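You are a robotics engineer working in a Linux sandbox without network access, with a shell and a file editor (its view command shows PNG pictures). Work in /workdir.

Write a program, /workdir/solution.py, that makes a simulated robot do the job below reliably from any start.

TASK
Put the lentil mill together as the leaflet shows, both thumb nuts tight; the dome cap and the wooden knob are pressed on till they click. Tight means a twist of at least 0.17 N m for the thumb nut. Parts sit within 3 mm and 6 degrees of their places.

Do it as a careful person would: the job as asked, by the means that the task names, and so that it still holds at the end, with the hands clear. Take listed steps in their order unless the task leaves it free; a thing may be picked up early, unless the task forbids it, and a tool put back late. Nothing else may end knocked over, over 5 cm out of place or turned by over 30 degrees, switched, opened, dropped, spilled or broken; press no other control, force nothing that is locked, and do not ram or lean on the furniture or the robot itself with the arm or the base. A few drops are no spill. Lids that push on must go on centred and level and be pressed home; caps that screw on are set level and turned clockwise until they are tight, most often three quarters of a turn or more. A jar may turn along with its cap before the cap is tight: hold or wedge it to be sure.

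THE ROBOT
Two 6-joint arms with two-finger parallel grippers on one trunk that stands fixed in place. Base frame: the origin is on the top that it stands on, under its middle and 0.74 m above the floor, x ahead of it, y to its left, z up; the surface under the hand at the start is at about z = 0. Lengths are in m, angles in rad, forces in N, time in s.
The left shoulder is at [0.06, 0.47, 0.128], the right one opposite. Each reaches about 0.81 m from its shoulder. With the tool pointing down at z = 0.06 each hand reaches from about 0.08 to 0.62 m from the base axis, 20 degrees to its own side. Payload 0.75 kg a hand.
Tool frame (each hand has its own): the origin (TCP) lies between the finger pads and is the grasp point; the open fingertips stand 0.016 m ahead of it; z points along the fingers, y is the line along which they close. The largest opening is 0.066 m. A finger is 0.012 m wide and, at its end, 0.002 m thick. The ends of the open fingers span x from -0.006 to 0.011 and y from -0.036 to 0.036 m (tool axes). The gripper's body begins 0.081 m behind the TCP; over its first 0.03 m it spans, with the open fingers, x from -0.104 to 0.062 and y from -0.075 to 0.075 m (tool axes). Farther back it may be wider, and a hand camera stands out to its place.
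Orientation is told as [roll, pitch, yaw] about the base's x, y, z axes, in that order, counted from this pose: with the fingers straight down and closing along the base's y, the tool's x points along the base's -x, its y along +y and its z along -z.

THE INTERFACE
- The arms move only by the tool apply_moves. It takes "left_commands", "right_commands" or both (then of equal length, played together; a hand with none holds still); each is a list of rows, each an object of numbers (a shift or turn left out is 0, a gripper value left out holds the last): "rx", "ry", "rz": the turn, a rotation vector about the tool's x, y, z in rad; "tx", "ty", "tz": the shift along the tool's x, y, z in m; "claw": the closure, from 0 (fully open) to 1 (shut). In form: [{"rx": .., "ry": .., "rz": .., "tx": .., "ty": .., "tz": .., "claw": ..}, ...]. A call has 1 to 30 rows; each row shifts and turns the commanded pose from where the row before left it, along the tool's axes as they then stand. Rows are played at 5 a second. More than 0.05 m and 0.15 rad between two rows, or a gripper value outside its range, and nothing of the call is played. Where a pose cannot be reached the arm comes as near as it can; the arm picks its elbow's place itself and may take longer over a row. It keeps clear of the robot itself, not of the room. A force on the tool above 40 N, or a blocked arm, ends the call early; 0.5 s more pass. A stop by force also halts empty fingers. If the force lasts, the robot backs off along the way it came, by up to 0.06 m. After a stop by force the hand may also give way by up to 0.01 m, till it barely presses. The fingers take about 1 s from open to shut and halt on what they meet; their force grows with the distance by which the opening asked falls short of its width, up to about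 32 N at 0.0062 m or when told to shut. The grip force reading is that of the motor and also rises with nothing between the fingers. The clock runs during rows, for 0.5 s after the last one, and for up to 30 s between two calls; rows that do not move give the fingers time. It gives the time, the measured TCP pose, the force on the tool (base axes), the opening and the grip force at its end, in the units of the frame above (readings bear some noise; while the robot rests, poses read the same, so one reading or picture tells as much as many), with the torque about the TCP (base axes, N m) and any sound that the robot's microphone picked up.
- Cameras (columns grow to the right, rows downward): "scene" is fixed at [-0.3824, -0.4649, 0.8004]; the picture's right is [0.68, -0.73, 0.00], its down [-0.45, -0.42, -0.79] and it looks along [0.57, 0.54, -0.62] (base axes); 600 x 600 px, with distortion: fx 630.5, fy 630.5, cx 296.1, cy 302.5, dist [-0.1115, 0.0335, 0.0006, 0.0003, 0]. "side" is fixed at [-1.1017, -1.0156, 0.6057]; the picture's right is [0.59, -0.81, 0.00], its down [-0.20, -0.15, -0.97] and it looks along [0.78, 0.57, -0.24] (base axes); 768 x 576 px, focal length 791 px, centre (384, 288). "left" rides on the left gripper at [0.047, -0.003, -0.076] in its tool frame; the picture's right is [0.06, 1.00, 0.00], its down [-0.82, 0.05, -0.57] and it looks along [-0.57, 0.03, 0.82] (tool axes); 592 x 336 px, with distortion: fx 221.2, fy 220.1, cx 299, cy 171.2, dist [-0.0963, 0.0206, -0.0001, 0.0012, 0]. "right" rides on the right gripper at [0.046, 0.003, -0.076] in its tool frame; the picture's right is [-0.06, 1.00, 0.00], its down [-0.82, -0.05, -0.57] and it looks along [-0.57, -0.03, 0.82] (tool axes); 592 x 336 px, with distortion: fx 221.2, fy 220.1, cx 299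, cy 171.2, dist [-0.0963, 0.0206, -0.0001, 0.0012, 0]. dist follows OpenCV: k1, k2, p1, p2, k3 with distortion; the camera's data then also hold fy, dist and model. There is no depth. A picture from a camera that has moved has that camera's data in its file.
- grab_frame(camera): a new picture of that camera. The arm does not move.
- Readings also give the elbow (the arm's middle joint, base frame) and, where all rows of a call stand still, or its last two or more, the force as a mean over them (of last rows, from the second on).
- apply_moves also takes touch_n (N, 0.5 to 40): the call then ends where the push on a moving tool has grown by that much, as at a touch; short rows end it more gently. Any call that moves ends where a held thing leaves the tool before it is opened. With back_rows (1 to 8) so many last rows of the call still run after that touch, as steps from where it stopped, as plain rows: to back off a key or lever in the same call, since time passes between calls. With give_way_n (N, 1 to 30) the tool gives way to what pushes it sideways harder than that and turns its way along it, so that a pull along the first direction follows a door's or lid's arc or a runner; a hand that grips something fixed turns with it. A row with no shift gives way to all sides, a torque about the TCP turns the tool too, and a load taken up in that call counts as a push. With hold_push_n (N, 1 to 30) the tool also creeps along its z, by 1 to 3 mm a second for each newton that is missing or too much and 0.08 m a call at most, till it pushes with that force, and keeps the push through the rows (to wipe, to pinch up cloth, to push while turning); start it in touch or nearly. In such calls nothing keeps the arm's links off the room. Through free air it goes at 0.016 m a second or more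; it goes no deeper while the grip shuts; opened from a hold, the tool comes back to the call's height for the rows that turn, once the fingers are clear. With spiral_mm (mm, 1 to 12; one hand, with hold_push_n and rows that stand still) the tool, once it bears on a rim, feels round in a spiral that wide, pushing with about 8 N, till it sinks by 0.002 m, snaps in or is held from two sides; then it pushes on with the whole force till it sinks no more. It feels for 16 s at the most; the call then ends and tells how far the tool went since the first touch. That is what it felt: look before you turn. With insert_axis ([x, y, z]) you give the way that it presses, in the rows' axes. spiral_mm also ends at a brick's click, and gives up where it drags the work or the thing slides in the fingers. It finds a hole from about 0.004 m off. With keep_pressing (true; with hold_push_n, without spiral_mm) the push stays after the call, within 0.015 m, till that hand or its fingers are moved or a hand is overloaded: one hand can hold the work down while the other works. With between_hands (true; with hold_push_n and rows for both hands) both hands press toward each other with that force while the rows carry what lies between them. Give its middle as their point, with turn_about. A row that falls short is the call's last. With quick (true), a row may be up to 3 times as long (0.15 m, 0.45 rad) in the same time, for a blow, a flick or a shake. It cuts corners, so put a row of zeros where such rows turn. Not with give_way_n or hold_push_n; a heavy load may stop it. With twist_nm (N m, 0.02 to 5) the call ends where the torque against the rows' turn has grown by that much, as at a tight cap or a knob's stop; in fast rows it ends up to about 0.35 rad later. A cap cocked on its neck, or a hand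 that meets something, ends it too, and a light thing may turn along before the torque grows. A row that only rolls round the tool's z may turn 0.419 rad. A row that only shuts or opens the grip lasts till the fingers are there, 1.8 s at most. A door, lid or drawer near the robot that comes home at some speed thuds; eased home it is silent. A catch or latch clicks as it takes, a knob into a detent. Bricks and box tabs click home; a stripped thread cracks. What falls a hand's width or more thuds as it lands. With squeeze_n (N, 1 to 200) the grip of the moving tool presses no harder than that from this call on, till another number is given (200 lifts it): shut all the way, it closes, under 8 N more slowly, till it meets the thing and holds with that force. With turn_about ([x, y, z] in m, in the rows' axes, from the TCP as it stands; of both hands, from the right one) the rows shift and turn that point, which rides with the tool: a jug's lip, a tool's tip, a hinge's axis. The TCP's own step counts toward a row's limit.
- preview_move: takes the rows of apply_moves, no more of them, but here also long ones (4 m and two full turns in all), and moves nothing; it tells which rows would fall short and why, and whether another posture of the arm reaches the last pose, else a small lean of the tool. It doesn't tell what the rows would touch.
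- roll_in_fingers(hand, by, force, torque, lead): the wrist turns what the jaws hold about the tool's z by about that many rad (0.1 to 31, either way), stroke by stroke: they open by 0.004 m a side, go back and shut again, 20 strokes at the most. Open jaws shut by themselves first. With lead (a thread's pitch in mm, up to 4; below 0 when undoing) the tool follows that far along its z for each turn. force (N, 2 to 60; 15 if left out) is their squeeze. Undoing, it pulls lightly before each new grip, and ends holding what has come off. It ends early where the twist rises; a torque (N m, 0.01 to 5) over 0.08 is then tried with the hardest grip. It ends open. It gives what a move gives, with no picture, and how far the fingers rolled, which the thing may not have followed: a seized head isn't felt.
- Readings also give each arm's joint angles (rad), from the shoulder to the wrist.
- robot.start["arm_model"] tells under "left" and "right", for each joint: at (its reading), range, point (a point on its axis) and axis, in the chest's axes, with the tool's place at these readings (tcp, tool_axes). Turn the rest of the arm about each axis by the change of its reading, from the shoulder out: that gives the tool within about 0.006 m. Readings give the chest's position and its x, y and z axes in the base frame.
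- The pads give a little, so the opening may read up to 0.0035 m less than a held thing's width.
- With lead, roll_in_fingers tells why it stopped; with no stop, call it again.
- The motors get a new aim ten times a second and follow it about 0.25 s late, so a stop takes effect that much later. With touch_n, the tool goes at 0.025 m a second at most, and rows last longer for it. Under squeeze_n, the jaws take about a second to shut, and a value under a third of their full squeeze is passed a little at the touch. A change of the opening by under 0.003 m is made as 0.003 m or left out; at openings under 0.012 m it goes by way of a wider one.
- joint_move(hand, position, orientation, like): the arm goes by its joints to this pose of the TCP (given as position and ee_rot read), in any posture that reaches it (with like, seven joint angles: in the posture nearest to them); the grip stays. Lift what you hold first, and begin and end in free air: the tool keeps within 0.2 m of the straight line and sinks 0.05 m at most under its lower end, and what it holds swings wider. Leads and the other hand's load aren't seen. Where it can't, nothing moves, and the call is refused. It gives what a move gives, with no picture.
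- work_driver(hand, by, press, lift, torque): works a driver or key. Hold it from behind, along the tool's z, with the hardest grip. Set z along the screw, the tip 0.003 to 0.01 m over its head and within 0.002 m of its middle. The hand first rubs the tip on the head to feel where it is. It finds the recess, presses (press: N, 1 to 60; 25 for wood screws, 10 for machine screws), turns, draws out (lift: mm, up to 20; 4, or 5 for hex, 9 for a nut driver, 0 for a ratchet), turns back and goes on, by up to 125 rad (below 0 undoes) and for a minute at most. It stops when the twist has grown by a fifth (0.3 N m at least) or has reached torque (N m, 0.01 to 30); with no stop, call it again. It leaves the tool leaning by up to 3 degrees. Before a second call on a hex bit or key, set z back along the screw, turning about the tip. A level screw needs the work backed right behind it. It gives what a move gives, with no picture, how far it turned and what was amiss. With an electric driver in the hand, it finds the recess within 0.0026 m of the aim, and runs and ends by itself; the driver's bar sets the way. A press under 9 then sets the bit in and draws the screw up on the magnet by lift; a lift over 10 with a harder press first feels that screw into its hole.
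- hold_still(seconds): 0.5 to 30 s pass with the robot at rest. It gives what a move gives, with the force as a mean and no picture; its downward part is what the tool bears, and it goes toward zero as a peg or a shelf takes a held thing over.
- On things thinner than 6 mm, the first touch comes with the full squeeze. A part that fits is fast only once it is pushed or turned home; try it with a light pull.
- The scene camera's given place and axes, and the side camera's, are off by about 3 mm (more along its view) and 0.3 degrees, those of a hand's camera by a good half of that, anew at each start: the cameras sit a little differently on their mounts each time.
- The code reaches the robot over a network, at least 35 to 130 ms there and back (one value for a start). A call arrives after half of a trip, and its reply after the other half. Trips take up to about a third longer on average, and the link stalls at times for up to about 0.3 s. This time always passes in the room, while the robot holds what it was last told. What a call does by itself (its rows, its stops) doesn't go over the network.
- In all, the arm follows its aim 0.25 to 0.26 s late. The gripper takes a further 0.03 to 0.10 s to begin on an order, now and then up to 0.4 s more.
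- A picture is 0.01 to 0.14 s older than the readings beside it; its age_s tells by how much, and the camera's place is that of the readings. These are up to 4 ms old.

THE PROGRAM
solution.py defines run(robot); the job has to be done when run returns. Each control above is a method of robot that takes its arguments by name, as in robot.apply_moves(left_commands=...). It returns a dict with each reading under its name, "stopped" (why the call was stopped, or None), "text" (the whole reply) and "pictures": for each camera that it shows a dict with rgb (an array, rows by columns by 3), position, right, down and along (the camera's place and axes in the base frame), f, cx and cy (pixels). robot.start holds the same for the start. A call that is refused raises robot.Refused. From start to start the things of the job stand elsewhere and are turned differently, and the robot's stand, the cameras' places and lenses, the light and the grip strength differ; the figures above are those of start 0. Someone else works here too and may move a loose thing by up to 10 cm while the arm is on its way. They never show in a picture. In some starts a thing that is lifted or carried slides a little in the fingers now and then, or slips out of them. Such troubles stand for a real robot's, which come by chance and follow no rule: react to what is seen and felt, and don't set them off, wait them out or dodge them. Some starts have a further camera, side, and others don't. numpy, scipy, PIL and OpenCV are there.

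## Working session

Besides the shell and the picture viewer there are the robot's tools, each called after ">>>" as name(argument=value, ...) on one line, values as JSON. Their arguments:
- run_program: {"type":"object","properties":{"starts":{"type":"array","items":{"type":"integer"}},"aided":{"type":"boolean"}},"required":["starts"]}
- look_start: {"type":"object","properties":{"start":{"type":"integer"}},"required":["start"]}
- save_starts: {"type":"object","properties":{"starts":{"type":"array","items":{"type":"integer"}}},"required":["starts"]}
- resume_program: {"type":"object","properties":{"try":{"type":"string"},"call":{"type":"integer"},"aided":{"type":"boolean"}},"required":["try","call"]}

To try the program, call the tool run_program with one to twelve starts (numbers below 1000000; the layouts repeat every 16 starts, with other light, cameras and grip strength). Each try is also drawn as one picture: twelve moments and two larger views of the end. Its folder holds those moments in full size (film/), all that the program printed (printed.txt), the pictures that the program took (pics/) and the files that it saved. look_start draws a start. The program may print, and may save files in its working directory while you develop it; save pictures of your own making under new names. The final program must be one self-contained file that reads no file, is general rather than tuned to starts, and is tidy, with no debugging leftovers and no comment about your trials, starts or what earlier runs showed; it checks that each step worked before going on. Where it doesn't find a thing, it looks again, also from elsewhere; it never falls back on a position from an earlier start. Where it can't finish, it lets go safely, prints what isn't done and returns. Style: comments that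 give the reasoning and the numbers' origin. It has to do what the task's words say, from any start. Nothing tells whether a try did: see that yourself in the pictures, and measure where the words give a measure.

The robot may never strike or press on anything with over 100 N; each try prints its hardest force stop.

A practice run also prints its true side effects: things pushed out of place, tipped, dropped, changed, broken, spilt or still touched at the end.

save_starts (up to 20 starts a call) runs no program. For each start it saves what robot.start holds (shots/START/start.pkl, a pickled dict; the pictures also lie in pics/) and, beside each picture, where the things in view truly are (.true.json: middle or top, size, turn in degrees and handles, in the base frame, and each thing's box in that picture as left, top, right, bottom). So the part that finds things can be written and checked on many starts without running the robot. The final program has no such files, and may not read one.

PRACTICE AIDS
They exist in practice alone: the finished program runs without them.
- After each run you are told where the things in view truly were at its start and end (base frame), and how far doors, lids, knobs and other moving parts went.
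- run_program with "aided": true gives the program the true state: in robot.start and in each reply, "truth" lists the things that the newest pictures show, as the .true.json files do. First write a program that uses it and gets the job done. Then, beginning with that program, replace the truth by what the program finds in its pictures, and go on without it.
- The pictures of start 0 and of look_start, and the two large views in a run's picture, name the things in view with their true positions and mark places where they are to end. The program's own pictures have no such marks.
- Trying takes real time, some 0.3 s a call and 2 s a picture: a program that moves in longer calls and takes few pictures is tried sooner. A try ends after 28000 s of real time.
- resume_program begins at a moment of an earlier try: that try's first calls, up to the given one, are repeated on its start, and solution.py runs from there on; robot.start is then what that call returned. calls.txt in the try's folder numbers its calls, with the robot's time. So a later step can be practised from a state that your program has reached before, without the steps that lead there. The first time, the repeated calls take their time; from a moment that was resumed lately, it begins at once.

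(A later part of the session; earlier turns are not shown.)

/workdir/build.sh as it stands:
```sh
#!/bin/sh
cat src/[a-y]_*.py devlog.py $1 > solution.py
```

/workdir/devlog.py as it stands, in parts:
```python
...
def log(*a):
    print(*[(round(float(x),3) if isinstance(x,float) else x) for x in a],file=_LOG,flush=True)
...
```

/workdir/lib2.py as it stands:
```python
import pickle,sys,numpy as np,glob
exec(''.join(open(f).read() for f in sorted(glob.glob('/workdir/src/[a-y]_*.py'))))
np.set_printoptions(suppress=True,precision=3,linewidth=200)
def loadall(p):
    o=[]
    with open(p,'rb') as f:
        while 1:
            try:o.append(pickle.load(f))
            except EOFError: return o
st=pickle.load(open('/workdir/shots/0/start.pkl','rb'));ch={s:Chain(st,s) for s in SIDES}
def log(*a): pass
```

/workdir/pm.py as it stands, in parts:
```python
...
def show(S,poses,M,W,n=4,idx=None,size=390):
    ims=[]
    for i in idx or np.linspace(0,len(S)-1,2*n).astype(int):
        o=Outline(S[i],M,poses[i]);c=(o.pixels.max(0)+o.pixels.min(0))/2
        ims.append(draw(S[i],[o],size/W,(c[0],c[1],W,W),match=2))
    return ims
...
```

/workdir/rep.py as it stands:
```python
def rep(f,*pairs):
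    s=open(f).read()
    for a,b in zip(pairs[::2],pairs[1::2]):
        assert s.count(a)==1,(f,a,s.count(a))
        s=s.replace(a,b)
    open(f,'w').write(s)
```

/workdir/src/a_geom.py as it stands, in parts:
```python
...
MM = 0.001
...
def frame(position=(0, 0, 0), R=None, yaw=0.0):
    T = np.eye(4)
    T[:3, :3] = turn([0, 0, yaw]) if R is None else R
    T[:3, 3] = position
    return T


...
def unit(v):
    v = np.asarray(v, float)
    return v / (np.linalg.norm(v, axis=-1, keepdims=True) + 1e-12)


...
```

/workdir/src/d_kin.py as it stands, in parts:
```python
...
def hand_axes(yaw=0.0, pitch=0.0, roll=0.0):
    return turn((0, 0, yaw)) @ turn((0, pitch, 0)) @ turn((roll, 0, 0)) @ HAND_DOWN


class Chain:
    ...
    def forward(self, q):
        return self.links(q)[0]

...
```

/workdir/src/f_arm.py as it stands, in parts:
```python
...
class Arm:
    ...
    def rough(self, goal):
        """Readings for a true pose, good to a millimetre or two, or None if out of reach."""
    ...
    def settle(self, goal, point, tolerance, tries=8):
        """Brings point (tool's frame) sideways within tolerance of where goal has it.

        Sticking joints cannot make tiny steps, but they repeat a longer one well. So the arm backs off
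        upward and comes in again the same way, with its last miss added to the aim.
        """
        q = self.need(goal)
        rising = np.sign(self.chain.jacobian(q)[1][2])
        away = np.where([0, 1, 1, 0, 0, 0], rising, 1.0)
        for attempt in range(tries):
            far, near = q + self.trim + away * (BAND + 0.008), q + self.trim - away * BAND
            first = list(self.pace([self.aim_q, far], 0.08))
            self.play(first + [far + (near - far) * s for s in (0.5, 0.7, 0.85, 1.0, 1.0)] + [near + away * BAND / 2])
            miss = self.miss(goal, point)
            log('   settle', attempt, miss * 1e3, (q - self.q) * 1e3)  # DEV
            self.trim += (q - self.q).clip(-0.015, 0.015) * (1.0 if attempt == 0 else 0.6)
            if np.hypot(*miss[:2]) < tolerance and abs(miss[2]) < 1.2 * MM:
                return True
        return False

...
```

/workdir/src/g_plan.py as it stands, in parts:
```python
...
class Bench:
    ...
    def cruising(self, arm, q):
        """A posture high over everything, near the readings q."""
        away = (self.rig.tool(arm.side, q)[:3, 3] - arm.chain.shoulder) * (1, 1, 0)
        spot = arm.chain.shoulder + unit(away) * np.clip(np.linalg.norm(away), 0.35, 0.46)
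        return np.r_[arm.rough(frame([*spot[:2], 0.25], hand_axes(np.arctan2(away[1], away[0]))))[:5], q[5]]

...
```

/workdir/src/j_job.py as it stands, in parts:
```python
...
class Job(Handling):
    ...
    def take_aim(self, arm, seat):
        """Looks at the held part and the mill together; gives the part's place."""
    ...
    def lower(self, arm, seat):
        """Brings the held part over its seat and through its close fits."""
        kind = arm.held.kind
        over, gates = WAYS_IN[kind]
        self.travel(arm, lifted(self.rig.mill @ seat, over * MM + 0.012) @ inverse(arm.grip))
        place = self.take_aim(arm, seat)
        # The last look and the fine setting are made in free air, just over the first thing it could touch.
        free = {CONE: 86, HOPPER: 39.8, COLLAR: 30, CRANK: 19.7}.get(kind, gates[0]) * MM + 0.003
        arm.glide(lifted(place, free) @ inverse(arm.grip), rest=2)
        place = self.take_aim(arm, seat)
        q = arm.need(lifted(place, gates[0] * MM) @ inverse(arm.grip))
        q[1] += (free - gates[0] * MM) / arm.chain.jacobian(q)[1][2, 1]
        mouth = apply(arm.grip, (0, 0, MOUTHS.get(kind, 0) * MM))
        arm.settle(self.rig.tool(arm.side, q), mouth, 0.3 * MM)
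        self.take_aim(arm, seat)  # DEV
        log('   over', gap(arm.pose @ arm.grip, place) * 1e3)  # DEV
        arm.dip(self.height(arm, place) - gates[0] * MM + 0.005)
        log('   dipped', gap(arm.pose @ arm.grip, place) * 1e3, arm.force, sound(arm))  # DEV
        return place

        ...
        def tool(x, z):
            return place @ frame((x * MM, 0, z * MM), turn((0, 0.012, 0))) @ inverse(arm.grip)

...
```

>>> run_program(starts=[5,15], aided=true)

```text
start 5: the program ran to its end; ended at 220 s after 113 calls; force stops 0; side effects: none; picture: runs/010_start5/film.png
truly, at the start (base frame, m): flour drawer middle [0.187, 0.189, 0.019], turned -106.0 degrees; spindle middle [0.404, -0.115, 0.059], turned -63.0 degrees; cone burr middle [0.438, 0.117, 0.01], turned 85.0 degrees; ring burr middle [0.097, 0.025, 0.01], turned -84.0 degrees; hopper middle [0.338, 0.375, 0.018], turned -124.0 degrees; spacer collar middle [0.249, -0.02, 0.005], turned 177.0 degrees; mill crank middle [0.293, -0.204, 0.013], turned 92.0 degrees; thumb nut middle [0.288, 0.225, 0.008], turned 163.0 degrees; thumb nut middle [0.195, -0.012, 0.008], turned -151.0 degrees; dome cap middle [0.527, -0.212, 0.007], turned 142.0 degrees; wooden knob middle [0.357, -0.213, 0.015], turned -6.0 degrees; spindle block middle [0.404, -0.115, 0.009], turned -63.0 degrees; red tape gun middle [0.364, -0.365, 0.029], turned 0.0 degrees; mill leaflet middle [0.62, 0.122, 0.133], turned -89.0 degrees; mung bean box middle [0.308, -0.491, 0.02], turned -88.0 degrees; wheat box middle [0.382, -0.491, 0.02], turned -92.0 degrees
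truly, at the end (base frame, m): flour drawer middle [0.326, 0.069, 0.027], turned -90.0 degrees; spindle middle [0.345, 0.07, 0.098], turned -90.0 degrees; cone burr middle [0.345, 0.069, 0.076], turned 0.0 degrees; ring burr middle [0.097, 0.025, 0.01], turned -84.0 degrees; hopper middle [0.338, 0.375, 0.018], turned -124.0 degrees; spacer collar middle [0.249, -0.02, 0.005], turned 177.0 degrees; mill crank middle [0.293, -0.204, 0.013], turned 92.0 degrees; thumb nut middle [0.288, 0.225, 0.008], turned 163.0 degrees; thumb nut middle [0.195, -0.012, 0.008], turned -151.0 degrees; dome cap middle [0.527, -0.212, 0.007], turned 142.0 degrees; wooden knob middle [0.357, -0.213, 0.015], turned -6.0 degrees; wheat box middle [0.382, -0.491, 0.02], turned -92.0 degrees; mung bean box middle [0.308, -0.491, 0.02], turned -88.0 degrees; spindle block middle [0.403, -0.115, 0.009], turned -63.0 degrees; red tape gun middle [0.364, -0.365, 0.029], turned 0.0 degrees; cress seed box middle [0.456, -0.491, 0.02], turned -94.0 degrees
trouble TypeError("'NoneType' object is not subscriptable")

start 15: the program ran to its end; ended at 236 s after 137 calls; force stops 0; side effects: none; picture: runs/010_start15/film.png
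truly, at the start (base frame, m): flour drawer middle [0.21, 0.224, 0.019], turned 2.0 degrees; spindle middle [0.395, -0.07, 0.059], turned -86.0 degrees; cone burr middle [0.376, 0.238, 0.01], turned 65.0 degrees; ring burr middle [0.089, -0.069, 0.01], turned 1.0 degrees; hopper middle [0.273, 0.387, 0.018], turned -97.0 degrees; spacer collar middle [0.167, 0.073, 0.005], turned 146.0 degrees; mill crank middle [0.376, -0.219, 0.013], turned -143.0 degrees; thumb nut middle [0.44, 0.353, 0.008], turned -31.0 degrees; thumb nut middle [0.17, 0.135, 0.008], turned -49.0 degrees; dome cap middle [0.542, -0.195, 0.007], turned 44.0 degrees; wooden knob middle [0.309, -0.148, 0.015], turned -154.0 degrees; mung bean box middle [0.308, -0.491, 0.02], turned -88.0 degrees; red pepper tin middle [0.232, -0.491, 0.02], turned -90.0 degrees; wheat box middle [0.382, -0.491, 0.02], turned -92.0 degrees; red tape gun middle [0.364, -0.365, 0.029], turned 0.0 degrees; mill leaflet middle [0.595, 0.098, 0.133], turned -87.0 degrees
truly, at the end (base frame, m): flour drawer middle [0.326, 0.07, 0.027], turned -90.0 degrees; spindle middle [0.345, 0.07, 0.098], turned -89.0 degrees; cone burr middle [0.345, 0.07, 0.076], turned 0.0 degrees; ring burr middle [0.089, -0.069, 0.01], turned 1.0 degrees; hopper middle [0.273, 0.387, 0.018], turned -97.0 degrees; spacer collar middle [0.215, -0.037, 0.005], turned 121.0 degrees; mill crank middle [0.376, -0.219, 0.013], turned -143.0 degrees; thumb nut middle [0.44, 0.353, 0.008], turned -31.0 degrees; thumb nut middle [0.17, 0.135, 0.008], turned -49.0 degrees; dome cap middle [0.542, -0.195, 0.007], turned 44.0 degrees; wooden knob middle [0.309, -0.148, 0.015], turned -154.0 degrees; spindle block middle [0.395, -0.067, 0.009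], turned -86.0 degrees; wheat box middle [0.382, -0.491, 0.02], turned -92.0 degrees; mung bean box middle [0.308, -0.491, 0.02], turned -88.0 degrees; mill leaflet middle [0.595, 0.098, 0.133], turned -87.0 degrees; red tape gun middle [0.364, -0.365, 0.029], turned 0.0 degrees
trouble TypeError("'NoneType' object is not subscriptable")
```

```bash
cd /workdir && cat > show.sh <<'E'
#!/bin/sh
# show.sh run from-pattern
sed -n "/${2:-STEP}/,\$p" runs/$1/dev.txt | grep -v '^ *~*\^*~*$' | sed 's/  */ /g; s/\[ /[/g; s/| left joints allow.*//; s/left joints allow.*//' | cut -c1-${3:-170}
E
chmod +x show.sh; ./show.sh 010_start5; ./show.sh 010_start15 rig | grep -v '^ File'
```

```text
STEP flour drawer [156.2 197.8] 56.5
 plan 1.518 [array([11.5, 164. ]), array([11.5, 179.9])]
 #13 loose 0.49 284 [154.4 198.2 1.4] -16 T[187, 189, 19] -106 0
 at grip [-0.2 -1.2 1.9] [-9.5 -2.1 1.1]
 at grip [-0.4 0.7 -0.4] [4.7 2.2 -3.2]
 opening 54.9 56.2 33.2
 #14 held 0.5 189 [154. 198.2 0.3] -16 [-0.6 0.6 1. 0.5 -0.5 1.7] T[187, 189, 19] -106 0
 #15 held 0.44 193 [193.1 75.2 28.5] -1 [-0.8 -0.1 0.2 -0.7 4.5 1.6] T[227, 74, 47] -91 0
 #15 aim 0.35 19 [0.6 -0. 0.2 -0.2 0.2 0.7] 
 settle 0 [-0.1 -1.6 2.7] [0.7 -4.6 -2.8 2.2 -0.6 3.4]
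 settle 1 [-0.4 1.3 -0.6] [-0.1 -0.6 2.6 0.6 1.4 1.6]
 settle 2 [0.6 -0.1 0.4] [-1.6 -2.3 2.3 0.1 -4.3 -0. ]
 #16 held 0.48 194 [199.5 73.9 11.6] 0 [-0.1 0. 0.1 -0.9 2.7 0.1] T[233, 73, 30] -90 1
 #16 aim 0.5 28 [0.4 -0. 0.1 -0.3 0.1 1.2] 
 on ledge [-91.8 -0.9 1.2 1.5 12. -1.9] [-3.6 7.7 2.8]
 slid -80 [-81.9 -2.3 1.6 -2.2 14.3 4.2] [-3.3 5.3 0.9]
 slid -42 [-43.5 -2.9 2. -7.4 15.7 2.8] [-4.7 7.2 1.9]
 pushed [1.1 -3.3 0.9 -5.2 5.6 -0.8] [-6.5 9. 1.6] 
STEP spindle [404. -115.] 108.4
 plan 2.216 [array([-37.2, -63. ]), array([-37.2, -90.1])]
 #17 loose 0.61 177 [407.1 -111. 16.7] -62 T[404, -115, 59] -63 0
 #18 loose 0.64 190 [407.3 -111. 16.5] -60 T[404, -115, 59] -63 0
 at grip [-1.4 0.8 1.1] [-3.3 -0. -4.3]
 at grip [0.1 1. -1.3] [2. 1.4 5.3]
 opening 8.5 10.0 33.3
 #19 held 0.64 290 [406.6 -111.9 16.8] -60 [-0.6 0.3 0.1 1. -1.6 -10. ] T[404, -115, 59] -61 1
 #20 held 0.63 290 [343.6 70.3 94.8] -91 [-0.1 0.1 -0.1 0.3 -7.1 5.1] T[345, 68, 136] -91 1
 #20 aim 0.63 232 [1.2 -0.3 0.4 0.4 -0.4 -0.2] 
 #21 held 0.63 289 [344.5 72.3 68.1] -90 [-0. -0.1 -0.1 0.2 -4.4 -1.2] T[345, 70, 110] -91 1
 #21 aim 0.6 345 [1. -0.3 0.3 0.9 -1.9 0.7] 
 settle 0 [-1.1 -0.3 4.3] [0.4 -9.7 1.1 1.8 2.8 6.3]
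 settle 1 [1. 0. -0.8] [-2.1 1.8 1. 3.6 -3.5 0.4]
 settle 2 [0.6 -1.5 1.3] [1.2 -0.6 -2.1 2.2 -2.7 -1.5]
 settle 3 [-0.3 0.3 0.3] [-0.4 -2.5 2.9 1.9 -0.5 -4.1]
 settle 4 [0.9 0.8 -0.9] [-2.2 1.1 1.2 0.2 -1.2 -1.3]
 settle 5 [-0.9 0.4 -1.1] [-0.5 1.3 1.7 2.4 1.9 -1.8]
 settle 6 [-0.5 -0.6 0.2] [2.3 0.2 -1.6 -2.5 0.3 4.1]
 settle 7 [-0.8 -0.2 -0.3] [0.9 1. -1. -0.5 2.1 3.5]
 #22 held 0.62 290 [344.4 72.1 71.9] -90 [-0. -0.2 -0.1 0.6 -3.1 -3.6] T[345, 70, 114] -90 0
 #22 aim 0.64 332 [0.9 -0.4 0.2 0.6 -1.8 0.5] 
 over [-0.6 -0.3 15.6 -7.1 -5.8 2.4]
 dipped [0.3 -0.2 9.5 -2.4 5.9 5.9] [-1.2 1.2 2.3] 
 wiggle 1.0 9.461 [-1.2 1.2 2.3]
 gate 0.0 [0.9 -1. -0.2 -9.9 2.3 10.1] [1.7 0.9 5.2] 
 wiggle 1.0 -0.193 [1.7 0.9 5.2]
 #23 held 0.63 289 [344.8 71.6 56.6] -90 [0.2 0. -0.3 0.2 0.9 1.5] T[345, 69, 98] -90 1
 #23 aim 0.59 341 [1. -0.4 0.3 1. -2.6 1.2] 
STEP cone burr [438. 117.] 162.5
 plan 1.991 [array([0., 10.]), array([0. , -75.1])]
 #24 loose 0.72 138 [437.1 121.4 0.7] 86 T[438, 117, 10] 85 0
 #25 loose 0.73 138 [437. 121.4 0.8] 175 T[438, 117, 10] 85 0
 at grip [-1.2 0.5 1.1] [0.1 3.9 2.7]
 opening 27.9 28.3 33.0
 #26 held 0.65 115 [437. 121.3 0.7] 85 [0. 0.5 0.1 0.1 -1.6 -1.4] T[438, 117, 10] 85 0
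 #27 held 0.63 115 [345.2 71.5 168.7] 1 [-0.1 0. 0. -0.7 -1.2 -7.6] T[346, 69, 178] 1 1
 #27 aim 0.65 366 [0.2 -0. -0.1 -0.1 -0.2 -0.5] 
 #28 held 0.54 115 [344.3 72. 151. ] 0 [-0.1 -0. 0. -0. -1.3 -0.1] T[346, 69, 160] 0 0
 #28 aim 0.66 398 [0.1 0.1 -0.1 0. -0.3 -1.1] 
 settle 0 [-0.2 2.3 3. ] [-2.6 -12.6 10.7 0.6 -2.9 -1.2]
 settle 1 [-0.3 -1.2 0.3] [1.2 1.8 -3.9 1.6 0.1 4.4]
 settle 2 [0.7 -0.6 1.3] [-0.8 -0.5 -3.4 0.6 -0.8 0.4]
 settle 3 [-0.3 0.8 0.2] [0.4 -1.8 2.4 -1.9 1.4 1.6]
 settle 4 [0. 0.4 -0.9] [-1.1 3. -2.1 1.3 4. -3.2]
 settle 5 [-0.6 0.1 -0.5] [1.3 0.1 1.6 -0.9 0.6 -0.5]
 settle 6 [0.3 -0.7 1.2] [0.3 0.7 -5.1 -0.1 1.5 -0.5]
 settle 7 [0.3 0.2 0.9] [-0.7 -2.3 0.8 -0.1 -1.3 0.6]
 #29 held 0.54 115 [342.5 72.5 154. ] 0 [-0.1 0. 0.2 -0.4 -2. -1.4] T[344, 70, 163] 0 1
 #29 aim 0.64 395 [0.3 -0. -0. 0.1 -0.2 -1.1] 
 over [-1.6 -0.3 87.9 -15.7 -13.9 0.2]
 dipped [0.7 -1.1 74.4 0.7 0.3 0.3] [-1.8 1. 0.8] 
 wiggle 1.0 74.37 [-1.8 1. 0.8]
 gate 66.3 [-0. 0. 58.7 3.1 2.8 0.1] [3.3 -4.8 2.8] 
 wiggle 1.0 58.698 [3.3 -4.8 2.8]
 gate 16.0 [1.1 -0.7 12.7 -4.6 -2.2 0.9] [0.4 -0.2 1.6] 
 wiggle 1.0 12.679 [0.4 -0.2 1.6]
 gate 0.0 [1. -0.7 0.4 -2.4 -1.9 4.1] [1.2 -1.1 8.6] 
 wiggle 1.0 0.401 [1.2 -1.1 8.6]
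 #30 held 0.48 90 [344.3 71.9 66.4] 0 [0.2 0. -0.2 -0.2 -1.8 1.7] T[345, 69, 76] 0 0
 #30 aim 0.57 335 [0.2 -0.1 -0.1 0.7 -0.6 -1.3] 
STEP ring burr [97. 25.] 220.4
 plan 1.662 [array([28.6, 21. ]), array([28.6, -165.1])]
TROUBLE Traceback (most recent call last):
 File "solution.py", line 1576, in run
 for n,(kind,seat) in enumerate(STEPS): job.step(kind,seat)
 File "solution.py", line 1517, in step
 self.take(self.left, part, grip)
 File "solution.py", line 1155, in take
 self.travel(arm, lifted(part.place @ grip, rise), self.jaws(kind))
 File "solution.py", line 1094, in travel
 arm.swing(self.route(arm, goal, max(arm.opening, width or 0)), width=width)
 File "solution.py", line 1072, in route
 ways = [out + back[::-1] + [goal] for out in detours(arm.q) for back in detours(goal)]
 File "solution.py", line 1068, in detours
 high = self.cruising(arm, q)
 File "solution.py", line 1052, in cruising
 return np.r_[arm.rough(frame([*spot[:2], 0.25], hand_axes(np.arctan2(away[1], away[0]))))[:5], q[5]]
TypeError: 'NoneType' object is not subscriptable
rig [-0.7 -0.2 0.4 1.7 -0.9 3.2] [-0.4 -0.6 0.1 1.8 -0.7 2.8] [-1.3 0.6 0.6] [0.1 0.6 -0.5] [348.3 70.5 0.1] 11
 shift left 0.001 [220. -40.]
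 #13 loose 0.71 143 [170.2 73.2 0.6] 146 T[167, 73, 5] 146 0
 #14 loose 0.7 144 [170.3 73.3 0.4] 146 T[167, 73, 5] 146 0
 at grip [1.7 -1.1 0.3] [-4. -0.5 -2.1]
 at grip [-1.2 1.4 -2.2] [7.9 1. 1.8]
 at grip [0.1 -1.6 0.2] [-8.2 -1.3 0. ]
 opening 19.2 21.0 26.4
 #15 held 0.71 87 [170.5 73.5 0.5] 146 [0. 0.5 -0.1 -0. -0.7 0.5] T[168, 74, 5] 146 0
 set down [1.4 -0.4 -0.8 1.4 0.1 -0.9]
STEP flour drawer [211.1 192. ] 79.3
 plan 1.273 [array([11.5, -88. ]), array([11.5, 179.6])]
 #16 loose 0.58 273 [213.2 190.5 -0.2] 92 T[210, 224, 19] 2 0
 #17 loose 0.56 273 [213.2 190.3 -0.2] 92 T[210, 224, 19] 2 0
 at grip [-0. 0.7 -0.3] [0.2 -4.4 5.2]
 opening 55.1 56.2 26.7
 #18 held 0.45 188 [213.7 190.7 -0.1] 92 [0.4 0.6 0. 1.8 2. 0.2] T[210, 224, 19] 2 0
 tight route -5.473
 #19 held 0.44 187 [204.9 71.5 33.6] 0 [-0.3 -0.1 0.1 -0.4 1.9 0.6] T[236, 71, 51] -90 1
 #19 aim 0.49 34 [-0.3 0. -0.1 -0.3 -0. 1.6] 
 settle 0 [0.4 -0.9 0.1] [-1.1 1.6 -3.6 2.3 -0.4 1.1]
 #20 held 0.47 188 [205.3 73.9 11.7] -1 [-0. -0. 0. -1.1 0.4 1. ] T[236, 73, 29] -90 1
 #20 aim 0.48 29 [0.2 0. 0.1 0.2 0.1 -0.6] 
 on ledge [-92. -0.5 1.4 -5. 10.9 -0.5] [-1.9 7.4 2. ]
 slid -80 [-82.6 -1.2 1.9 -0.2 16. -2.9] [-3.7 7.8 2.6]
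 slid -42 [-44.1 -1.4 1.4 -4.1 15.5 -5.8] [-4.2 7.5 1.3]
 pushed [-0.5 -0.7 0.6 1.8 5.8 -9. ] [-8. 11.3 2.5] 
STEP spindle [395. -70.] 124.7
 plan 1.5 [array([-28.6, -56. ]), array([-28.6, -60.4])]
 #21 loose 0.68 327 [399.4 -69.9 17.1] 2 T[395, -70, 59] -86 0
 #22 loose 0.67 304 [399.3 -70.1 17.2] -87 T[395, -70, 59] -86 0
 at grip [0.4 -0.6 -1.9] [-2.6 -2.1 2.7]
 at grip [-1.2 1.5 -0.6] [10.3 7.2 -1. ]
 at grip [1.7 -0.9 -0.6] [-3.5 -6.6 4.4]
 opening 9.1 10.0 26.3
 #23 held 0.59 314 [399.8 -69.6 17.5] -86 [-0.1 0.1 -0.3 1.7 2.2 -13.4] T[396, -70, 59] -86 0
 #24 held 0.63 314 [344.6 69.7 96.2] -91 [0.1 0.1 -0.1 0.1 0.3 5. ] T[342, 69, 138] -91 1
 #24 aim 0.8 430 [0.1 0.4 -0.2 0.5 -0.5 -0.3] 
 #25 held 0.63 314 [345. 71.2 69. ] -91 [0. 0.1 -0. -0.8 0.1 0.7] T[342, 70, 111] -91 0
 #25 aim 0.72 404 [-0.2 0.1 0. 0.5 -0.8 0.2] 
 settle 0 [-0.9 -1.8 1.3] [5.7 -1.5 -1.1 -7. -2.4 12.6]
 settle 1 [3.7 -1. 1.4] [-3.5 5. -10.7 -3.3 1.8 0.9]
 settle 2 [-1.8 -0.2 -0.5] [0.4 -0.2 1.1 6.6 2.1 -0.9]
 settle 3 [0.4 0.5 0.1] [-2.1 -2.8 4.6 2.8 -4.7 -1.8]
 settle 4 [-0. 2.2 -0.9] [-1. -2.5 5.6 -4. -0.1 -0.7]
 settle 5 [2.5 -1.8 1. ] [0.2 3.2 -5.7 -4.8 -4.7 1.8]
 settle 6 [-0.2 0.7 -1.7] [-2.3 2.5 1.1 5. 0.8 -5.8]
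 settle 7 [-1.5 1.5 -0.2] [0.4 -6.3 9.5 0.1 -3.3 2.2]
 #26 held 0.63 312 [349.3 69.4 70.9] -91 [0. 0.1 -0. 0.1 -0.1 5.2] T[346, 69, 113] -90 0
 #26 aim 0.75 412 [-0.2 0.3 -0.4 0.6 -1. 0.6] 
 over [1.2 -1.1 14.8 -2.2 -6.3 -6.1]
 dipped [1.4 -2.8 11.7 -3.3 -3.9 -7.6] [-1. 1.1 5.1] 
 wiggle 1.0 11.671 [-1. 1.1 5.1]
 wiggle 2.0 8.531 [6.9 -9.5 -1.5]
 gate 0.0 [0.2 -0.9 0.1 -8.4 -3.8 6.2] [-1. 0.3 6. ] 
 wiggle 1.0 0.094 [-1. 0.3 6. ]
 #27 held 0.63 314 [348.2 70.4 56. ] -90 [0.1 0.1 -0.1 -1.6 1.8 1.6] T[345, 70, 98] -89 0
 #27 aim 0.75 377 [-0.1 0.4 0. 0.7 -1.2 0.6] 
STEP cone burr [376. 238.] 184.2
 plan 2.158 [array([0., 35.]), array([0. , -30.4])]
 #28 loose 0.76 138 [377.8 238.1 0.2] 154 T[376, 238, 10] 65 0
 #29 loose 0.75 137 [377.5 238.1 0.2] 155 T[376, 238, 10] 65 0
 at grip [2.2 0.3 -0. ] [-2.3 -2.8 2.8]
 at grip [-1.6 -0.7 -0.5] [3.6 -2.6 -3.1]
 at grip [2.4 -2.1 0.9] [-2.5 -0.4 3.7]
 opening 27.8 28.3 26.4
 #30 held 0.62 119 [378. 237.7 0.2] 65 [-0.2 0.5 -0. 0.4 -1.1 -8.6] T[376, 237, 10] 65 0
 #31 held 0.66 119 [348.5 70.4 174. ] 0 [0.2 -0. -0.2 0. -2.5 -2.9] T[345, 70, 183] 0 1
 #31 aim 0.72 587 [0.2 0. 0. -0. 0.2 -0. ] 
 #32 held 0.65 118 [347.1 71.1 155.1] -1 [-0. -0. -0.1 0.6 -2.5 -0.2] T[344, 71, 164] 0 0
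 #32 aim 0.73 518 [0. -0.1 0. -0. -0.1 0. ] 
 settle 0 [0.7 -0.4 1.9] [-0.5 -4. 0.2 -0.3 -3.9 1.9]
 settle 1 [2.1 -0.6 -0.3] [-2.2 5.5 -8. -1.4 0.5 2.1]
 settle 2 [-1.1 0.7 -2.1] [2.1 0.1 6.9 -2.7 -1.1 -0.6]
 settle 3 [-0.2 -0.2 -1. ] [0.6 1.4 1. 0. -0.7 -1.1]
 #33 held 0.65 118 [348.3 71.6 156.1] 0 [0. -0. -0.1 0.4 -2. -1.6] T[345, 71, 165] 0 1
 #33 aim 0.73 532 [0.2 0.1 -0. 0. 0. -0.1] 
 over [-0. 1.2 90. -19.8 -15.3 3.7]
 dipped [0.7 -0.2 73.8 4.2 3.7 2.3] [-4.4 5.1 -1.5] 
 wiggle 1.0 73.779 [-4.4 5.1 -1.5]
 gate 66.3 [0.7 -0.7 61.8 0.3 1.5 2.7] [1.7 -1.7 3.4] 
 wiggle 1.0 61.784 [1.7 -1.7 3.4]
 gate 16.0 [0. -0.5 12.5 -0.3 1.6 3.3] [0.2 -1.5 3.8] 
 wiggle 1.0 12.532 [0.2 -1.5 3.8]
 gate 0.0 [-0.4 -0.2 0.9 -6.8 -1.4 1.6] [0.8 -1.7 8.3] 
 wiggle 1.0 0.857 [0.8 -1.7 8.3]
 #34 held 0.6 94 [348. 70.9 66.9] 0 [-0. 0.1 0. -0.4 -2. 1.2] T[345, 70, 76] 0 0
 #34 aim 0.71 357 [-0.3 0.2 0.2 0.9 0.4 -0.2] 
STEP ring burr [89. -69.] 235.6
 plan 2.139 [array([-37.2, -149. ]), array([-37.2, -60.4])]
TROUBLE Traceback (most recent call last):
 for n,(kind,seat) in enumerate(STEPS): job.step(kind,seat)
 self.take(self.left, part, grip)
 self.travel(arm, lifted(part.place @ grip, rise), self.jaws(kind))
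 arm.swing(self.route(arm, goal, max(arm.opening, width or 0)), width=width)
 ways = [out + back[::-1] + [goal] for out in detours(arm.q) for back in detours(goal)]
 high = self.cruising(arm, q)
 return np.r_[arm.rough(frame([*spot[:2], 0.25], hand_axes(np.arctan2(away[1], away[0]))))[:5], q[5]]
TypeError: 'NoneType' object is not subscriptable
```

```bash
cd /workdir && export OPENBLAS_NUM_THREADS=1 && python - <<'E'
from rep import rep
rep('src/g_plan.py',
"""        away = (self.rig.tool(arm.side, q)[:3, 3] - arm.chain.shoulder) * (1, 1, 0)
        spot = arm.chain.shoulder + unit(away) * np.clip(np.linalg.norm(away), 0.35, 0.46)
        return np.r_[arm.rough(frame([*spot[:2], 0.25], hand_axes(np.arctan2(away[1], away[0]))))[:5], q[5]]""",
"""        x, y, _ = arm.chain.shoulder
        reach = np.clip(np.hypot(*(self.rig.tool(arm.side, q)[:2, 3] - (x, y))), 0.35, 0.46)
        return np.r_[q[0], arm.rough(frame((x + reach, y, 0.25), hand_axes()))[1:5], q[5]]""")
rep('src/j_job.py',"arm.settle(self.rig.tool(arm.side, q), mouth, 0.3 * MM)","arm.settle(self.rig.tool(arm.side, q), mouth, 0.7 * MM, 4)",
"""        self.take_aim(arm, seat)  # DEV
        log('   over'""","""        log('   over'""")
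rep('src/f_arm.py',"log('   settle', attempt, miss * 1e3, (q - self.q) * 1e3)","log('   settle', attempt, miss * 1e3)")
E
./build.sh e6.py
```

```text
(no output)
```

>>> run_program(starts=[5,15], aided=true)

```text
start 5: the program ran to its end; ended at 461 s after 187 calls; force stops 0; side effects: mill nut1 is still touched; picture: runs/011_start5/film.png
truly, at the start (base frame, m): flour drawer middle [0.187, 0.189, 0.019], turned -106.0 degrees; spindle middle [0.404, -0.115, 0.059], turned -63.0 degrees; cone burr middle [0.438, 0.117, 0.01], turned 85.0 degrees; ring burr middle [0.097, 0.025, 0.01], turned -84.0 degrees; hopper middle [0.338, 0.375, 0.018], turned -124.0 degrees; spacer collar middle [0.249, -0.02, 0.005], turned 177.0 degrees; mill crank middle [0.293, -0.204, 0.013], turned 92.0 degrees; thumb nut middle [0.288, 0.225, 0.008], turned 163.0 degrees; thumb nut middle [0.195, -0.012, 0.008], turned -151.0 degrees; dome cap middle [0.527, -0.212, 0.007], turned 142.0 degrees; wooden knob middle [0.357, -0.213, 0.015], turned -6.0 degrees; spindle block middle [0.404, -0.115, 0.009], turned -63.0 degrees; red tape gun middle [0.364, -0.365, 0.029], turned 0.0 degrees; mill leaflet middle [0.62, 0.122, 0.133], turned -89.0 degrees; mung bean box middle [0.308, -0.491, 0.02], turned -88.0 degrees; wheat box middle [0.382, -0.491, 0.02], turned -92.0 degrees
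truly, at the end (base frame, m): flour drawer middle [0.284, 0.071, 0.027], turned -92.0 degrees; spindle middle [0.345, 0.07, 0.098], turned -91.0 degrees; cone burr middle [0.344, 0.069, 0.076], turned -1.0 degrees; ring burr middle [0.345, 0.07, 0.076], turned 90.0 degrees; hopper middle [0.345, 0.069, 0.104], turned -90.0 degrees; spacer collar middle [0.249, -0.02, 0.005], turned 177.0 degrees; mill crank middle [0.293, -0.204, 0.013], turned 92.0 degrees; thumb nut middle [0.345, 0.14, 0.103], turned 10.0 degrees; thumb nut middle [0.195, -0.012, 0.008], turned -151.0 degrees; dome cap middle [0.527, -0.212, 0.007], turned 142.0 degrees; wooden knob middle [0.357, -0.213, 0.015], turned -6.0 degrees; wheat box middle [0.382, -0.491, 0.02], turned -92.0 degrees; mung bean box middle [0.308, -0.491, 0.02], turned -88.0 degrees; red tape gun middle [0.364, -0.365, 0.029], turned 0.0 degrees; cress seed box middle [0.456, -0.491, 0.02], turned -94.0 degrees; mill leaflet middle [0.62, 0.122, 0.133], turned -89.0 degrees
trouble Trouble('a pose is out of reach')

start 15: the program ran to its end; ended at 547 s after 222 calls; force stops 0; side effects: none; picture: runs/011_start15/film.png
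truly, at the start (base frame, m): flour drawer middle [0.21, 0.224, 0.019], turned 2.0 degrees; spindle middle [0.395, -0.07, 0.059], turned -86.0 degrees; cone burr middle [0.376, 0.238, 0.01], turned 65.0 degrees; ring burr middle [0.089, -0.069, 0.01], turned 1.0 degrees; hopper middle [0.273, 0.387, 0.018], turned -97.0 degrees; spacer collar middle [0.167, 0.073, 0.005], turned 146.0 degrees; mill crank middle [0.376, -0.219, 0.013], turned -143.0 degrees; thumb nut middle [0.44, 0.353, 0.008], turned -31.0 degrees; thumb nut middle [0.17, 0.135, 0.008], turned -49.0 degrees; dome cap middle [0.542, -0.195, 0.007], turned 44.0 degrees; wooden knob middle [0.309, -0.148, 0.015], turned -154.0 degrees; mung bean box middle [0.308, -0.491, 0.02], turned -88.0 degrees; red pepper tin middle [0.232, -0.491, 0.02], turned -90.0 degrees; wheat box middle [0.382, -0.491, 0.02], turned -92.0 degrees; red tape gun middle [0.364, -0.365, 0.029], turned 0.0 degrees; mill leaflet middle [0.595, 0.098, 0.133], turned -87.0 degrees
truly, at the end (base frame, m): flour drawer middle [0.326, 0.071, 0.027], turned -90.0 degrees; spindle middle [0.345, 0.07, 0.098], turned -91.0 degrees; cone burr middle [0.345, 0.07, 0.076], turned -1.0 degrees; ring burr middle [0.346, 0.07, 0.076], turned 90.0 degrees; hopper middle [0.344, 0.071, 0.104], turned -90.0 degrees; spacer collar middle [0.215, -0.038, 0.005], turned 122.0 degrees; mill crank middle [0.376, -0.219, 0.013], turned -143.0 degrees; thumb nut middle [0.345, 0.0, 0.104], turned 133.0 degrees; thumb nut middle [0.345, 0.14, 0.103], turned 177.0 degrees; dome cap middle [0.542, -0.195, 0.007], turned 44.0 degrees; wooden knob middle [0.309, -0.148, 0.015], turned -154.0 degrees; spindle block middle [0.396, -0.066, 0.009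], turned -86.0 degrees; wheat box middle [0.382, -0.491, 0.02], turned -92.0 degrees; mung bean box middle [0.308, -0.491, 0.02], turned -88.0 degrees; red tape gun middle [0.364, -0.365, 0.029], turned 0.0 degrees; mill leaflet middle [0.595, 0.098, 0.133], turned -87.0 degrees
trouble Trouble('a pose is out of reach')
```

```bash
cd /workdir && ./show.sh 011_start5 | grep -A2 -E 'on ledge'; ./show.sh 011_start5 'STEP ring' 330| grep -v 'loose\|at grip\| aim \|^ File'; ./show.sh 011_start15 'STEP ring' 330 | grep -v '^ File\|loose\|at grip\| aim '
```

```text
 on ledge [-90.8 -2.6 1.4 -7.3 10.8 -2.6] [-1.4 3.9 1.8]
 slid -80 [-81.5 -2.8 1.3 -8.1 11.1 -0.8] [-3.2 7.5 2.4]
 slid -42 [-44.7 -3.2 1.5 -9.3 13.5 -3.4] [-6.6 8.2 3.7]
STEP ring burr [97. 25.] 201.1
 plan 1.662 [array([28.6, 21. ]), array([28.6, -165.1])]
 opening 47.3 47.8 33.0
 #30 held 0.77 262 [97.2 23.4 0.2] 6 [-0.1 0.6 0.1 2.6 0.9 3.9] T[97, 25, 10] -84 0
 #31 held 0.71 262 [341.1 70.8 165.6] 180 [-0.4 0. 0.5 -0.8 -4.5 -0.6] T[342, 68, 176] 89 1
 #32 held 0.42 254 [343.6 73.7 73.7] 180 [0.2 -0. -0.4 0.3 0.7 1.7] T[344, 71, 83] 90 0
 settle 0 [-0.5 0.3 3.2]
 settle 1 [1. 0.6 -0.9]
 settle 2 [-0.9 -0.5 -0.5]
 settle 3 [-0.8 1.3 -0.6]
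 over [0.9 -1.6 11.6 -10.2 -5.4 1.7]
 dipped [0.7 -0.5 2.5 6.2 3. 2.5] [-0.8 0.8 0.8] 
 wiggle 1.0 2.457 [-0.8 0.8 0.8]
 gate 0.0 [1.2 -0.9 0.7 2.7 -7.7 -2.4] [-0.2 -4.3 9.7] 
 wiggle 1.0 0.676 [-0.2 -4.3 9.7]
 #33 held 0.37 242 [344.1 73.2 66.8] 180 [0. -0. -0.3 0.3 -1.3 1.6] T[345, 70, 76] 90 0
STEP hopper [338. 375.] 246.0
 plan 0.658 [array([0., -34.]), array([0. , -0.1])]
 opening 17.7 19.2 33.4
 #36 held 0.75 396 [334.3 378.5 0.7] -124 [-0. 0.7 -0. -1.4 -0.1 0.5] T[339, 376, 18] -124 0
 #37 held 0.7 395 [346.9 73.3 164.7] -91 [-0. 0.1 0.1 -2.2 -1.7 0.4] T[348, 71, 182] -90 0
 #38 held 0.73 396 [345.1 71.5 124.4] -90 [-0. -0. -0. 0.6 -0.3 0.1] T[346, 69, 142] -90 1
 settle 0 [-1.4 1.4 4.7]
 settle 1 [0.2 -1.5 0.6]
 settle 2 [-0.7 -0.1 -0.9]
 settle 3 [1.9 -0.7 0.2]
 over [-2. 0.7 42.4 -14.7 -8.1 0.4]
 dipped [-1. 0.6 27.3 10.2 6.1 1.4] [-5.4 7.7 -2.8] 
 wiggle 1.0 27.298 [-5.4 7.7 -2.8]
 gate 20.1 [1.3 -1.8 16.1 -2.7 -3.1 1. ] [0.4 -1.9 1.4] 
 wiggle 1.0 16.105 [0.4 -1.9 1.4]
 gate 14.8 [1. -0.9 11.3 -0.7 -3.1 1.6] [-1.3 1.4 1.7] 
 wiggle 1.0 11.304 [-1.3 1.4 1.7]
 gate 0.0 [1.1 -0.6 0.4 -1.5 -5.3 3. ] [1.2 -1.2 6.4] 
 wiggle 1.0 0.387 [1.2 -1.2 6.4]
 #39 held 0.69 338 [344.6 71.9 86.4] -90 [0.1 0.1 0. -2.4 3.3 1.7] T[346, 69, 104] -90 0
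STEP thumb nut [288. 225.] 290.9
 plan 0.185 [array([0., -122.]), array([0. , -60.1])]
 opening 22.8 23.7 32.9
 #42 held 0.61 88 [283.8 227.3 0.4] 163 [-0.2 0.6 -0.2 -0.1 0.1 0.1] T[287, 226, 8] 162 0
 #43 held 0.58 87 [345.1 143.6 114.1] -135 [-0. 0.1 -0. 0.1 -0.1 -0. ] T[347, 141, 121] -136 0
 #44 held 0.63 87 [343. 141. 102.4] -135 [0. 0. -0. -0.3 0.8 0. ] T[345, 138, 109] -136 1
 settle 0 [-1. 2.3 1.2]
 settle 1 [-0.5 -1.8 0.7]
 settle 2 [0.6 -0.6 0.5]
 settle 3 [-0.6 0.5 -0.6]
 over [0.7 -0.6 14.9 -6.1 -6. 0.4]
 dipped [0.7 0.4 7.2 9.3 5.2 0.3] [-2.8 3.8 3.5] 
 #45 held 0.57 85 [342.7 143. 97.1] -135 [0.1 0.1 -0.1 -0.1 -0.2 0. ] T[345, 140, 104] -137 0
 rolled [0.3 -1.2 7. 14.6 17.9 -2892.3] 0.023 fingers rolled: 3.648 | strokes: 6 | stopped: the arm has no room for the strokes
 #46 held 0.58 86 [343.1 142.5 96.4] 59 [0.1 -0.1 0.4 -0. 2.4 0. ] T[345, 140, 103] 17 0
 rolled [-4.2 3.7 4.1 27.5 37.4 -2905.7] 0.023 fingers rolled: 0.052 | strokes: 3 | stopped: the arm has no room for the strokes
 #47 held 0.16 85 [338.4 147. 93.9] 58 [0.4 0.2 -0.1 0.1 1.1 -0. ] T[345, 140, 103] 14 0
 rolled [-3.8 3.5 4.3 42. 42.9 -2909.2] 0.022 fingers rolled: 0.052 | strokes: 3 | stopped: the arm has no room for the strokes
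 #48 held 0.14 84 [338.3 147.1 94. ] 58 [0. 0.2 -0.1 0.2 1.4 -0. ] T[345, 140, 103] 11 0
 rolled [-4.8 4.4 3.9 54.5 60.8 -2920.8] 0.022 fingers rolled: 0.052 | strokes: 3 | stopped: the arm has no room for the strokes
 #49 held 0.15 83 [338.5 147.4 93.4] 57 [1.2 0.3 0.1 0.2 0.3 -0. ] T[345, 140, 103] 10 0
TROUBLE Traceback (most recent call last):
 for n,(kind,seat) in enumerate(STEPS): job.step(kind,seat)
 fit.get(kind, self.slide_on)(self.left, inverse(self.rig.mill) @ place)
 arm.glide(lifted(arm.pose, 0.05))
 path = self.line(self.pose if start is None else start, goal)
 path = np.array([self.need(nudge(start, share * step)) for share in np.linspace(0, 1, count)])
 raise Trouble('a pose is out of reach')
<run_path>.Trouble: a pose is out of reach
STEP ring burr [89. -69.] 220.9
 plan 2.138 [array([-37.2, -149. ]), array([-37.2, -60.4])]
 opening 47.3 47.8 25.7
 #35 held 0.72 246 [93.2 -69.4 1.7] 91 [-0.2 0.5 0.1 0.1 -1.7 3.8] T[89, -69, 10] 1 0
 #36 held 0.67 246 [347.1 72.4 161.4] 179 [-0. 0. 0.1 0.5 -2.4 -1.1] T[343, 71, 172] 89 1
 #37 held 0.67 223 [347.4 73.2 74.1] 179 [0.2 0. -0.2 -0.1 2.8 -0.6] T[344, 72, 84] 89 1
 settle 0 [1.4 -1.8 2.2]
 settle 1 [1.6 0. 0.3]
 settle 2 [-0.9 -0.8 -0.1]
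 settle 3 [-0.6 -0.9 1.1]
 over [0.8 0.6 9.9 1.2 2.3 5.3]
 dipped [0.7 -0.6 5.4 1.2 7.3 4.1] [-0.4 -1.1 0.9] 
 wiggle 1.0 5.35 [-0.4 -1.1 0.9]
 gate 0.0 [0.9 -0.8 0.2 -6.9 -3.1 7.2] [-0.8 1. 7.7] 
 wiggle 1.0 0.224 [-0.8 1. 7.7]
 #38 held 0.79 160 [349. 71.6 66.2] 180 [0. -0. -0.1 -0.6 4. 1.5] T[346, 70, 76] 90 0
STEP hopper [273. 387.] 264.1
 plan 0.661 [array([0., -7.]), array([0. , -0.4])]
 opening 17.7 19.2 26.3
 #40 held 0.79 392 [274.9 389.2 -0.6] -97 [-0.3 0.6 -0.5 -1. 0.5 1. ] T[273, 388, 18] -97 0
 #41 held 0.72 392 [349.5 75.6 165.7] -91 [-0. 0. 0.1 0. -0.5 0.2] T[345, 74, 183] -90 0
 #42 held 0.74 392 [348. 72.7 127.1] -90 [-0. 0. 0. -0.8 0.1 0. ] T[344, 71, 145] -90 0
 settle 0 [2.5 -2.1 3.4]
 settle 1 [-1.1 0.8 -1.6]
 settle 2 [-0.1 1.8 1.3]
 settle 3 [0.6 0.7 -0.4]
 over [-0.6 -0.7 43.2 -14.3 -11.3 0.4]
 dipped [-0.3 -0.6 27.8 4.6 3.4 -3. ] [-1. 0.8 0.1] 
 wiggle 1.0 27.759 [-1. 0.8 0.1]
 gate 20.1 [-0.8 0.2 10.8 0.7 4.5 -1.3] [3.4 -5.8 0.9] 
 wiggle 1.0 10.787 [3.4 -5.8 0.9]
 gate 14.8 [-0.8 -0.2 9.1 -1.3 3.6 -1. ] [4.4 -5.3 0.5] 
 wiggle 1.0 9.094 [4.4 -5.3 0.5]
 gate 0.0 [-0.2 -0.5 0.1 -6.5 -0.1 -0. ] [0.5 -2.2 3.8] 
 wiggle 1.0 0.109 [0.5 -2.2 3.8]
 #43 held 0.74 341 [348.8 70.9 86.6] -90 [-0. 0.1 -0. -5.1 -0.3 -1.2] T[345, 70, 104] -90 0
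STEP thumb nut [170. 135.] 302.2
 plan 0.0 [array([0., -64.]), array([0. , -60.4])]
 opening 22.1 23.7 26.0
 #45 held 0.56 84 [175. 135.8 0.5] -49 [0.1 0.5 -0. 0.1 -0.3 0.1] T[172, 135, 8] -48 0
 #46 held 0.57 83 [347.7 138.6 120.6] -46 [0. -0. -0.1 0.2 0.2 0. ] T[344, 137, 128] -44 0
 #47 held 0.57 83 [347.4 144.1 102.7] -46 [0.1 -0. -0.1 0.1 -0.2 0. ] T[344, 143, 110] -44 0
 settle 0 [2. -2.2 0.3]
 settle 1 [-0.9 1.8 -1. ]
 settle 2 [1. -1.6 1.1]
 settle 3 [1.1 -0.3 1.4]
 over [-1. 0.2 12.9 -0.5 -0.9 1.8]
 dipped [-0.1 -0.7 7.4 3.1 3. 0.1] [-3.2 4.3 -0.2] 
 #48 held 0.57 85 [348.3 141.4 96.3] -45 [-0.1 0. 0.1 0.4 0.6 0.1] T[345, 140, 104] -44 0
 rolled [-2.6 -2.9 31.2 0.9 26.8 -1753.6] 0.066 stopped: the force on the tool changed by as much as was asked; the commanded pose is now the measured one | fingers rolled: 2.443 | strokes: 2
 #49 held 0.05 148 [346.2 140. 120.5] -146 [-0.3 0.1 -0. 0.1 0.4 0. ] T[345, 140, 103] 177 0
 rolled [-2.7 -2.5 32.1 1. 33. -1751.8] 0.0 fingers rolled: 0.0 | strokes: 0 | stopped: the jaws are shut, and hold nothing
 #50 held 0.15 27 [346.9 140.2 121.2] -146 [0.5 0. 0.1 0. -0.2 -0. ] T[345, 140, 103] 177 0
 rolled [-2.6 -2.7 32.2 1. 33. -1751.8] 0.0 fingers rolled: 0.0 | strokes: 0 | stopped: the jaws are shut, and hold nothing
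 #51 held 0.11 27 [347. 140. 121.2] -146 [0.6 -0. 0.1 -0. -0.2 -0. ] T[345, 140, 103] 177 0
 rolled [-2.6 -2.8 32.2 1. 33. -1751.8] 0.0 fingers rolled: 0.0 | strokes: 0 | stopped: the jaws are shut, and hold nothing
 #52 held 0.18 28 [347. 139.9 121.3] -146 [0.6 -0.1 0.1 0. -0.2 -0. ] T[345, 140, 103] 177 0
STEP thumb nut [440. 353.] 380.8
 plan 0.63 [array([0., -16.]), array([0. , -60.4])]
 opening 21.8 23.7 25.5
 #55 held 0.65 81 [442. 355.7 -0.3] -31 [-0. 0.6 -0.3 0.1 0.1 0.4] T[440, 354, 8] -33 0
 #56 held 0.62 81 [345.4 3.7 117.4] -75 [-0. -0. 0.2 0. 2. 0.1] T[341, 3, 124] -77 0
 #57 held 0.6 81 [347.7 0.6 104.9] -75 [-0.1 -0. 0.1 0. 1.1 0.1] T[343, 0, 112] -77 0
 settle 0 [5.5 3.7 1.7]
 settle 1 [-5.6 -3.1 -0.7]
 settle 2 [0.7 -2.9 -0. ]
 settle 3 [-2.4 -1. -1.1]
 over [2.5 0.9 15.5 -0.2 -0.2 -0.6]
 dipped [3.2 -0.5 12.5 -6.9 -4.7 -0. ] [3.5 -7.4 12.3] 
 #58 held 0.59 82 [352.5 1.2 102.5] -75 [-0.1 0. 0.1 0.1 0.1 0. ] T[348, 1, 110] -77 0
 rolled [-3.1 1.9 -0.3 -9.6 48.3 -2972.1] 0.022 fingers rolled: 2.67 | strokes: 5 | stopped: the arm has no room for the strokes
 #59 held 0.21 66 [346.7 4. 89.9] 114 [-1. 0.1 -0.2 -0.1 -0. -0. ] T[345, 0, 104] 133 0
 rolled [-1.1 -0.7 -0.8 -7.4 62. -2973.1] 0.022 fingers rolled: 0.052 | strokes: 3 | stopped: the arm has no room for the strokes
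 #60 held 0.35 80 [349.3 1.1 89.4] 114 [-0.1 -0.1 0.1 -0. -6. -0.4] T[345, 0, 104] 133 0
 rolled [0.2 -1.6 -2.8 1.5 55. -2973. ] 0.022 fingers rolled: 0.052 | strokes: 3 | stopped: the arm has no room for the strokes
 #61 held 0.19 80 [351.7 -1.2 87. ] 114 [1.5 -0.2 0.2 -0.4 -2.3 -0.3] T[345, 0, 104] 133 0
 rolled [-2.7 -3.2 23.6 4.6 67.9 -2971.5] 0.066 stopped: the force on the tool changed by as much as was asked; the commanded pose is now the measured one | fingers rolled: 0.017 | strokes: 1
 #62 held 0.09 148 [348.4 -1.9 113.7] 114 [0.5 -0.3 0. -0.4 -0. -0.1] T[345, 0, 104] 133 0
TROUBLE Traceback (most recent call last):
 for n,(kind,seat) in enumerate(STEPS): job.step(kind,seat)
 fit.get(kind, self.slide_on)(self.left, inverse(self.rig.mill) @ place)
 arm.glide(lifted(arm.pose, 0.05))
 path = self.line(self.pose if start is None else start, goal)
 path = np.array([self.need(nudge(start, share * step)) for share in np.linspace(0, 1, count)])
 raise Trouble('a pose is out of reach')
<run_path>.Trouble: a pose is out of reach
```

```bash
cd /workdir && export OPENBLAS_NUM_THREADS=1 && ./show.sh 011_start5 | grep -A3 -E 'slid -42'; cat vw.py; cat > t6.py <<'E'
from lib2 import *
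np.set_printoptions(precision=1)
for side,path,q,F,op,held,t,known in loadall('runs/011_start5/moves.pkl'):
    if 88<t<112: print(t,held,len(path),ch[side].forward(path[-1])[:3,3]*1e3,ch[side].forward(q)[:3,3]*1e3,F,op)
E
python t6.py; ls runs/011_start5/film
```

```text
 slid -42 [-44.7 -3.2 1.5 -9.3 13.5 -3.4] [-6.6 8.2 3.7]
 pushed [-31.3 -13.1 0.8 2.7 33.6 -57.5] [-19. 10.9 4.6] 
STEP spindle [404. -115.] 105.4
 plan 2.219 [array([-37.2, -63. ]), array([-37.2, -90.1])]
import cv2,numpy as np,pickle
def gam(im,g=0.55): return (((im.astype(np.float32)/255)**g)*255).clip(0,255).astype(np.uint8)
def grid(ims,n,f='tmp/a.png'):
    h=max(i.shape[0] for i in ims);w=max(i.shape[1] for i in ims)
    ims=[cv2.copyMakeBorder(i,0,h-i.shape[0],0,w-i.shape[1],cv2.BORDER_CONSTANT) for i in ims]
    while len(ims)%n: ims.append(np.zeros_like(ims[0]))
    cv2.imwrite(f,np.vstack([np.hstack(ims[i:i+n]) for i in range(0,len(ims),n)]))
def bgr(p): return np.ascontiguousarray(p['rgb'][:,:,::-1])
88.3 flour drawer 1 [270.   55.3  50.1] [268.9  60.9  39.2] [-1.9  5.5  0.2] 0.0549
89.7 flour drawer 3 [270.   55.3  50.1] [268.9  60.5  39.3] [-0.9  3.5 -0.3] 0.066
91.6 None 6 [270.9  53.5  93.1] [269.1  59.2  73.9] [-0.2 -0.3 -4.4] 0.066
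94.0 None 9 [203.2  61.9  80.9] [206.   64.6  68.2] [ 3.2 -8.7 -1.7] 0.066
96.0 None 3 [203.2  61.9  80.9] [204.9  64.9  68.1] [ 2.8 -7.2 -1. ] 0.0
97.9 None 6 [207.2  63.2  42.4] [205.4  64.4  39.2] [ 0.3 -0.8  2.3] 0.0
101.5 None 15 [268.   59.4  46.8] [226.4  52.4  39.4] [-19.   10.9   4.6] 0.0
103.2 None 5 [249.1  61.8  52.3] [226.1  54.8  39.6] [ -2.9 -10.3   0.5] 0.0
105.4 None 8 [245.4  59.7 101.1] [240.8  63.4  83.4] [-0.6 -0.6 -5.1] 0.0
111.5 None 27 [ 395.4 -122.6  166.1] [ 394.2 -121.   153.7] [-5.6  9.9 -1. ] 0.0281
00_0s.png
01_23s.png
02_46s.png
03_75s.png
04_94s.png
05_125s.png
06_148s.png
07_188s.png
08_226s.png
09_281s.png
10_375s.png
11_461s.png
```

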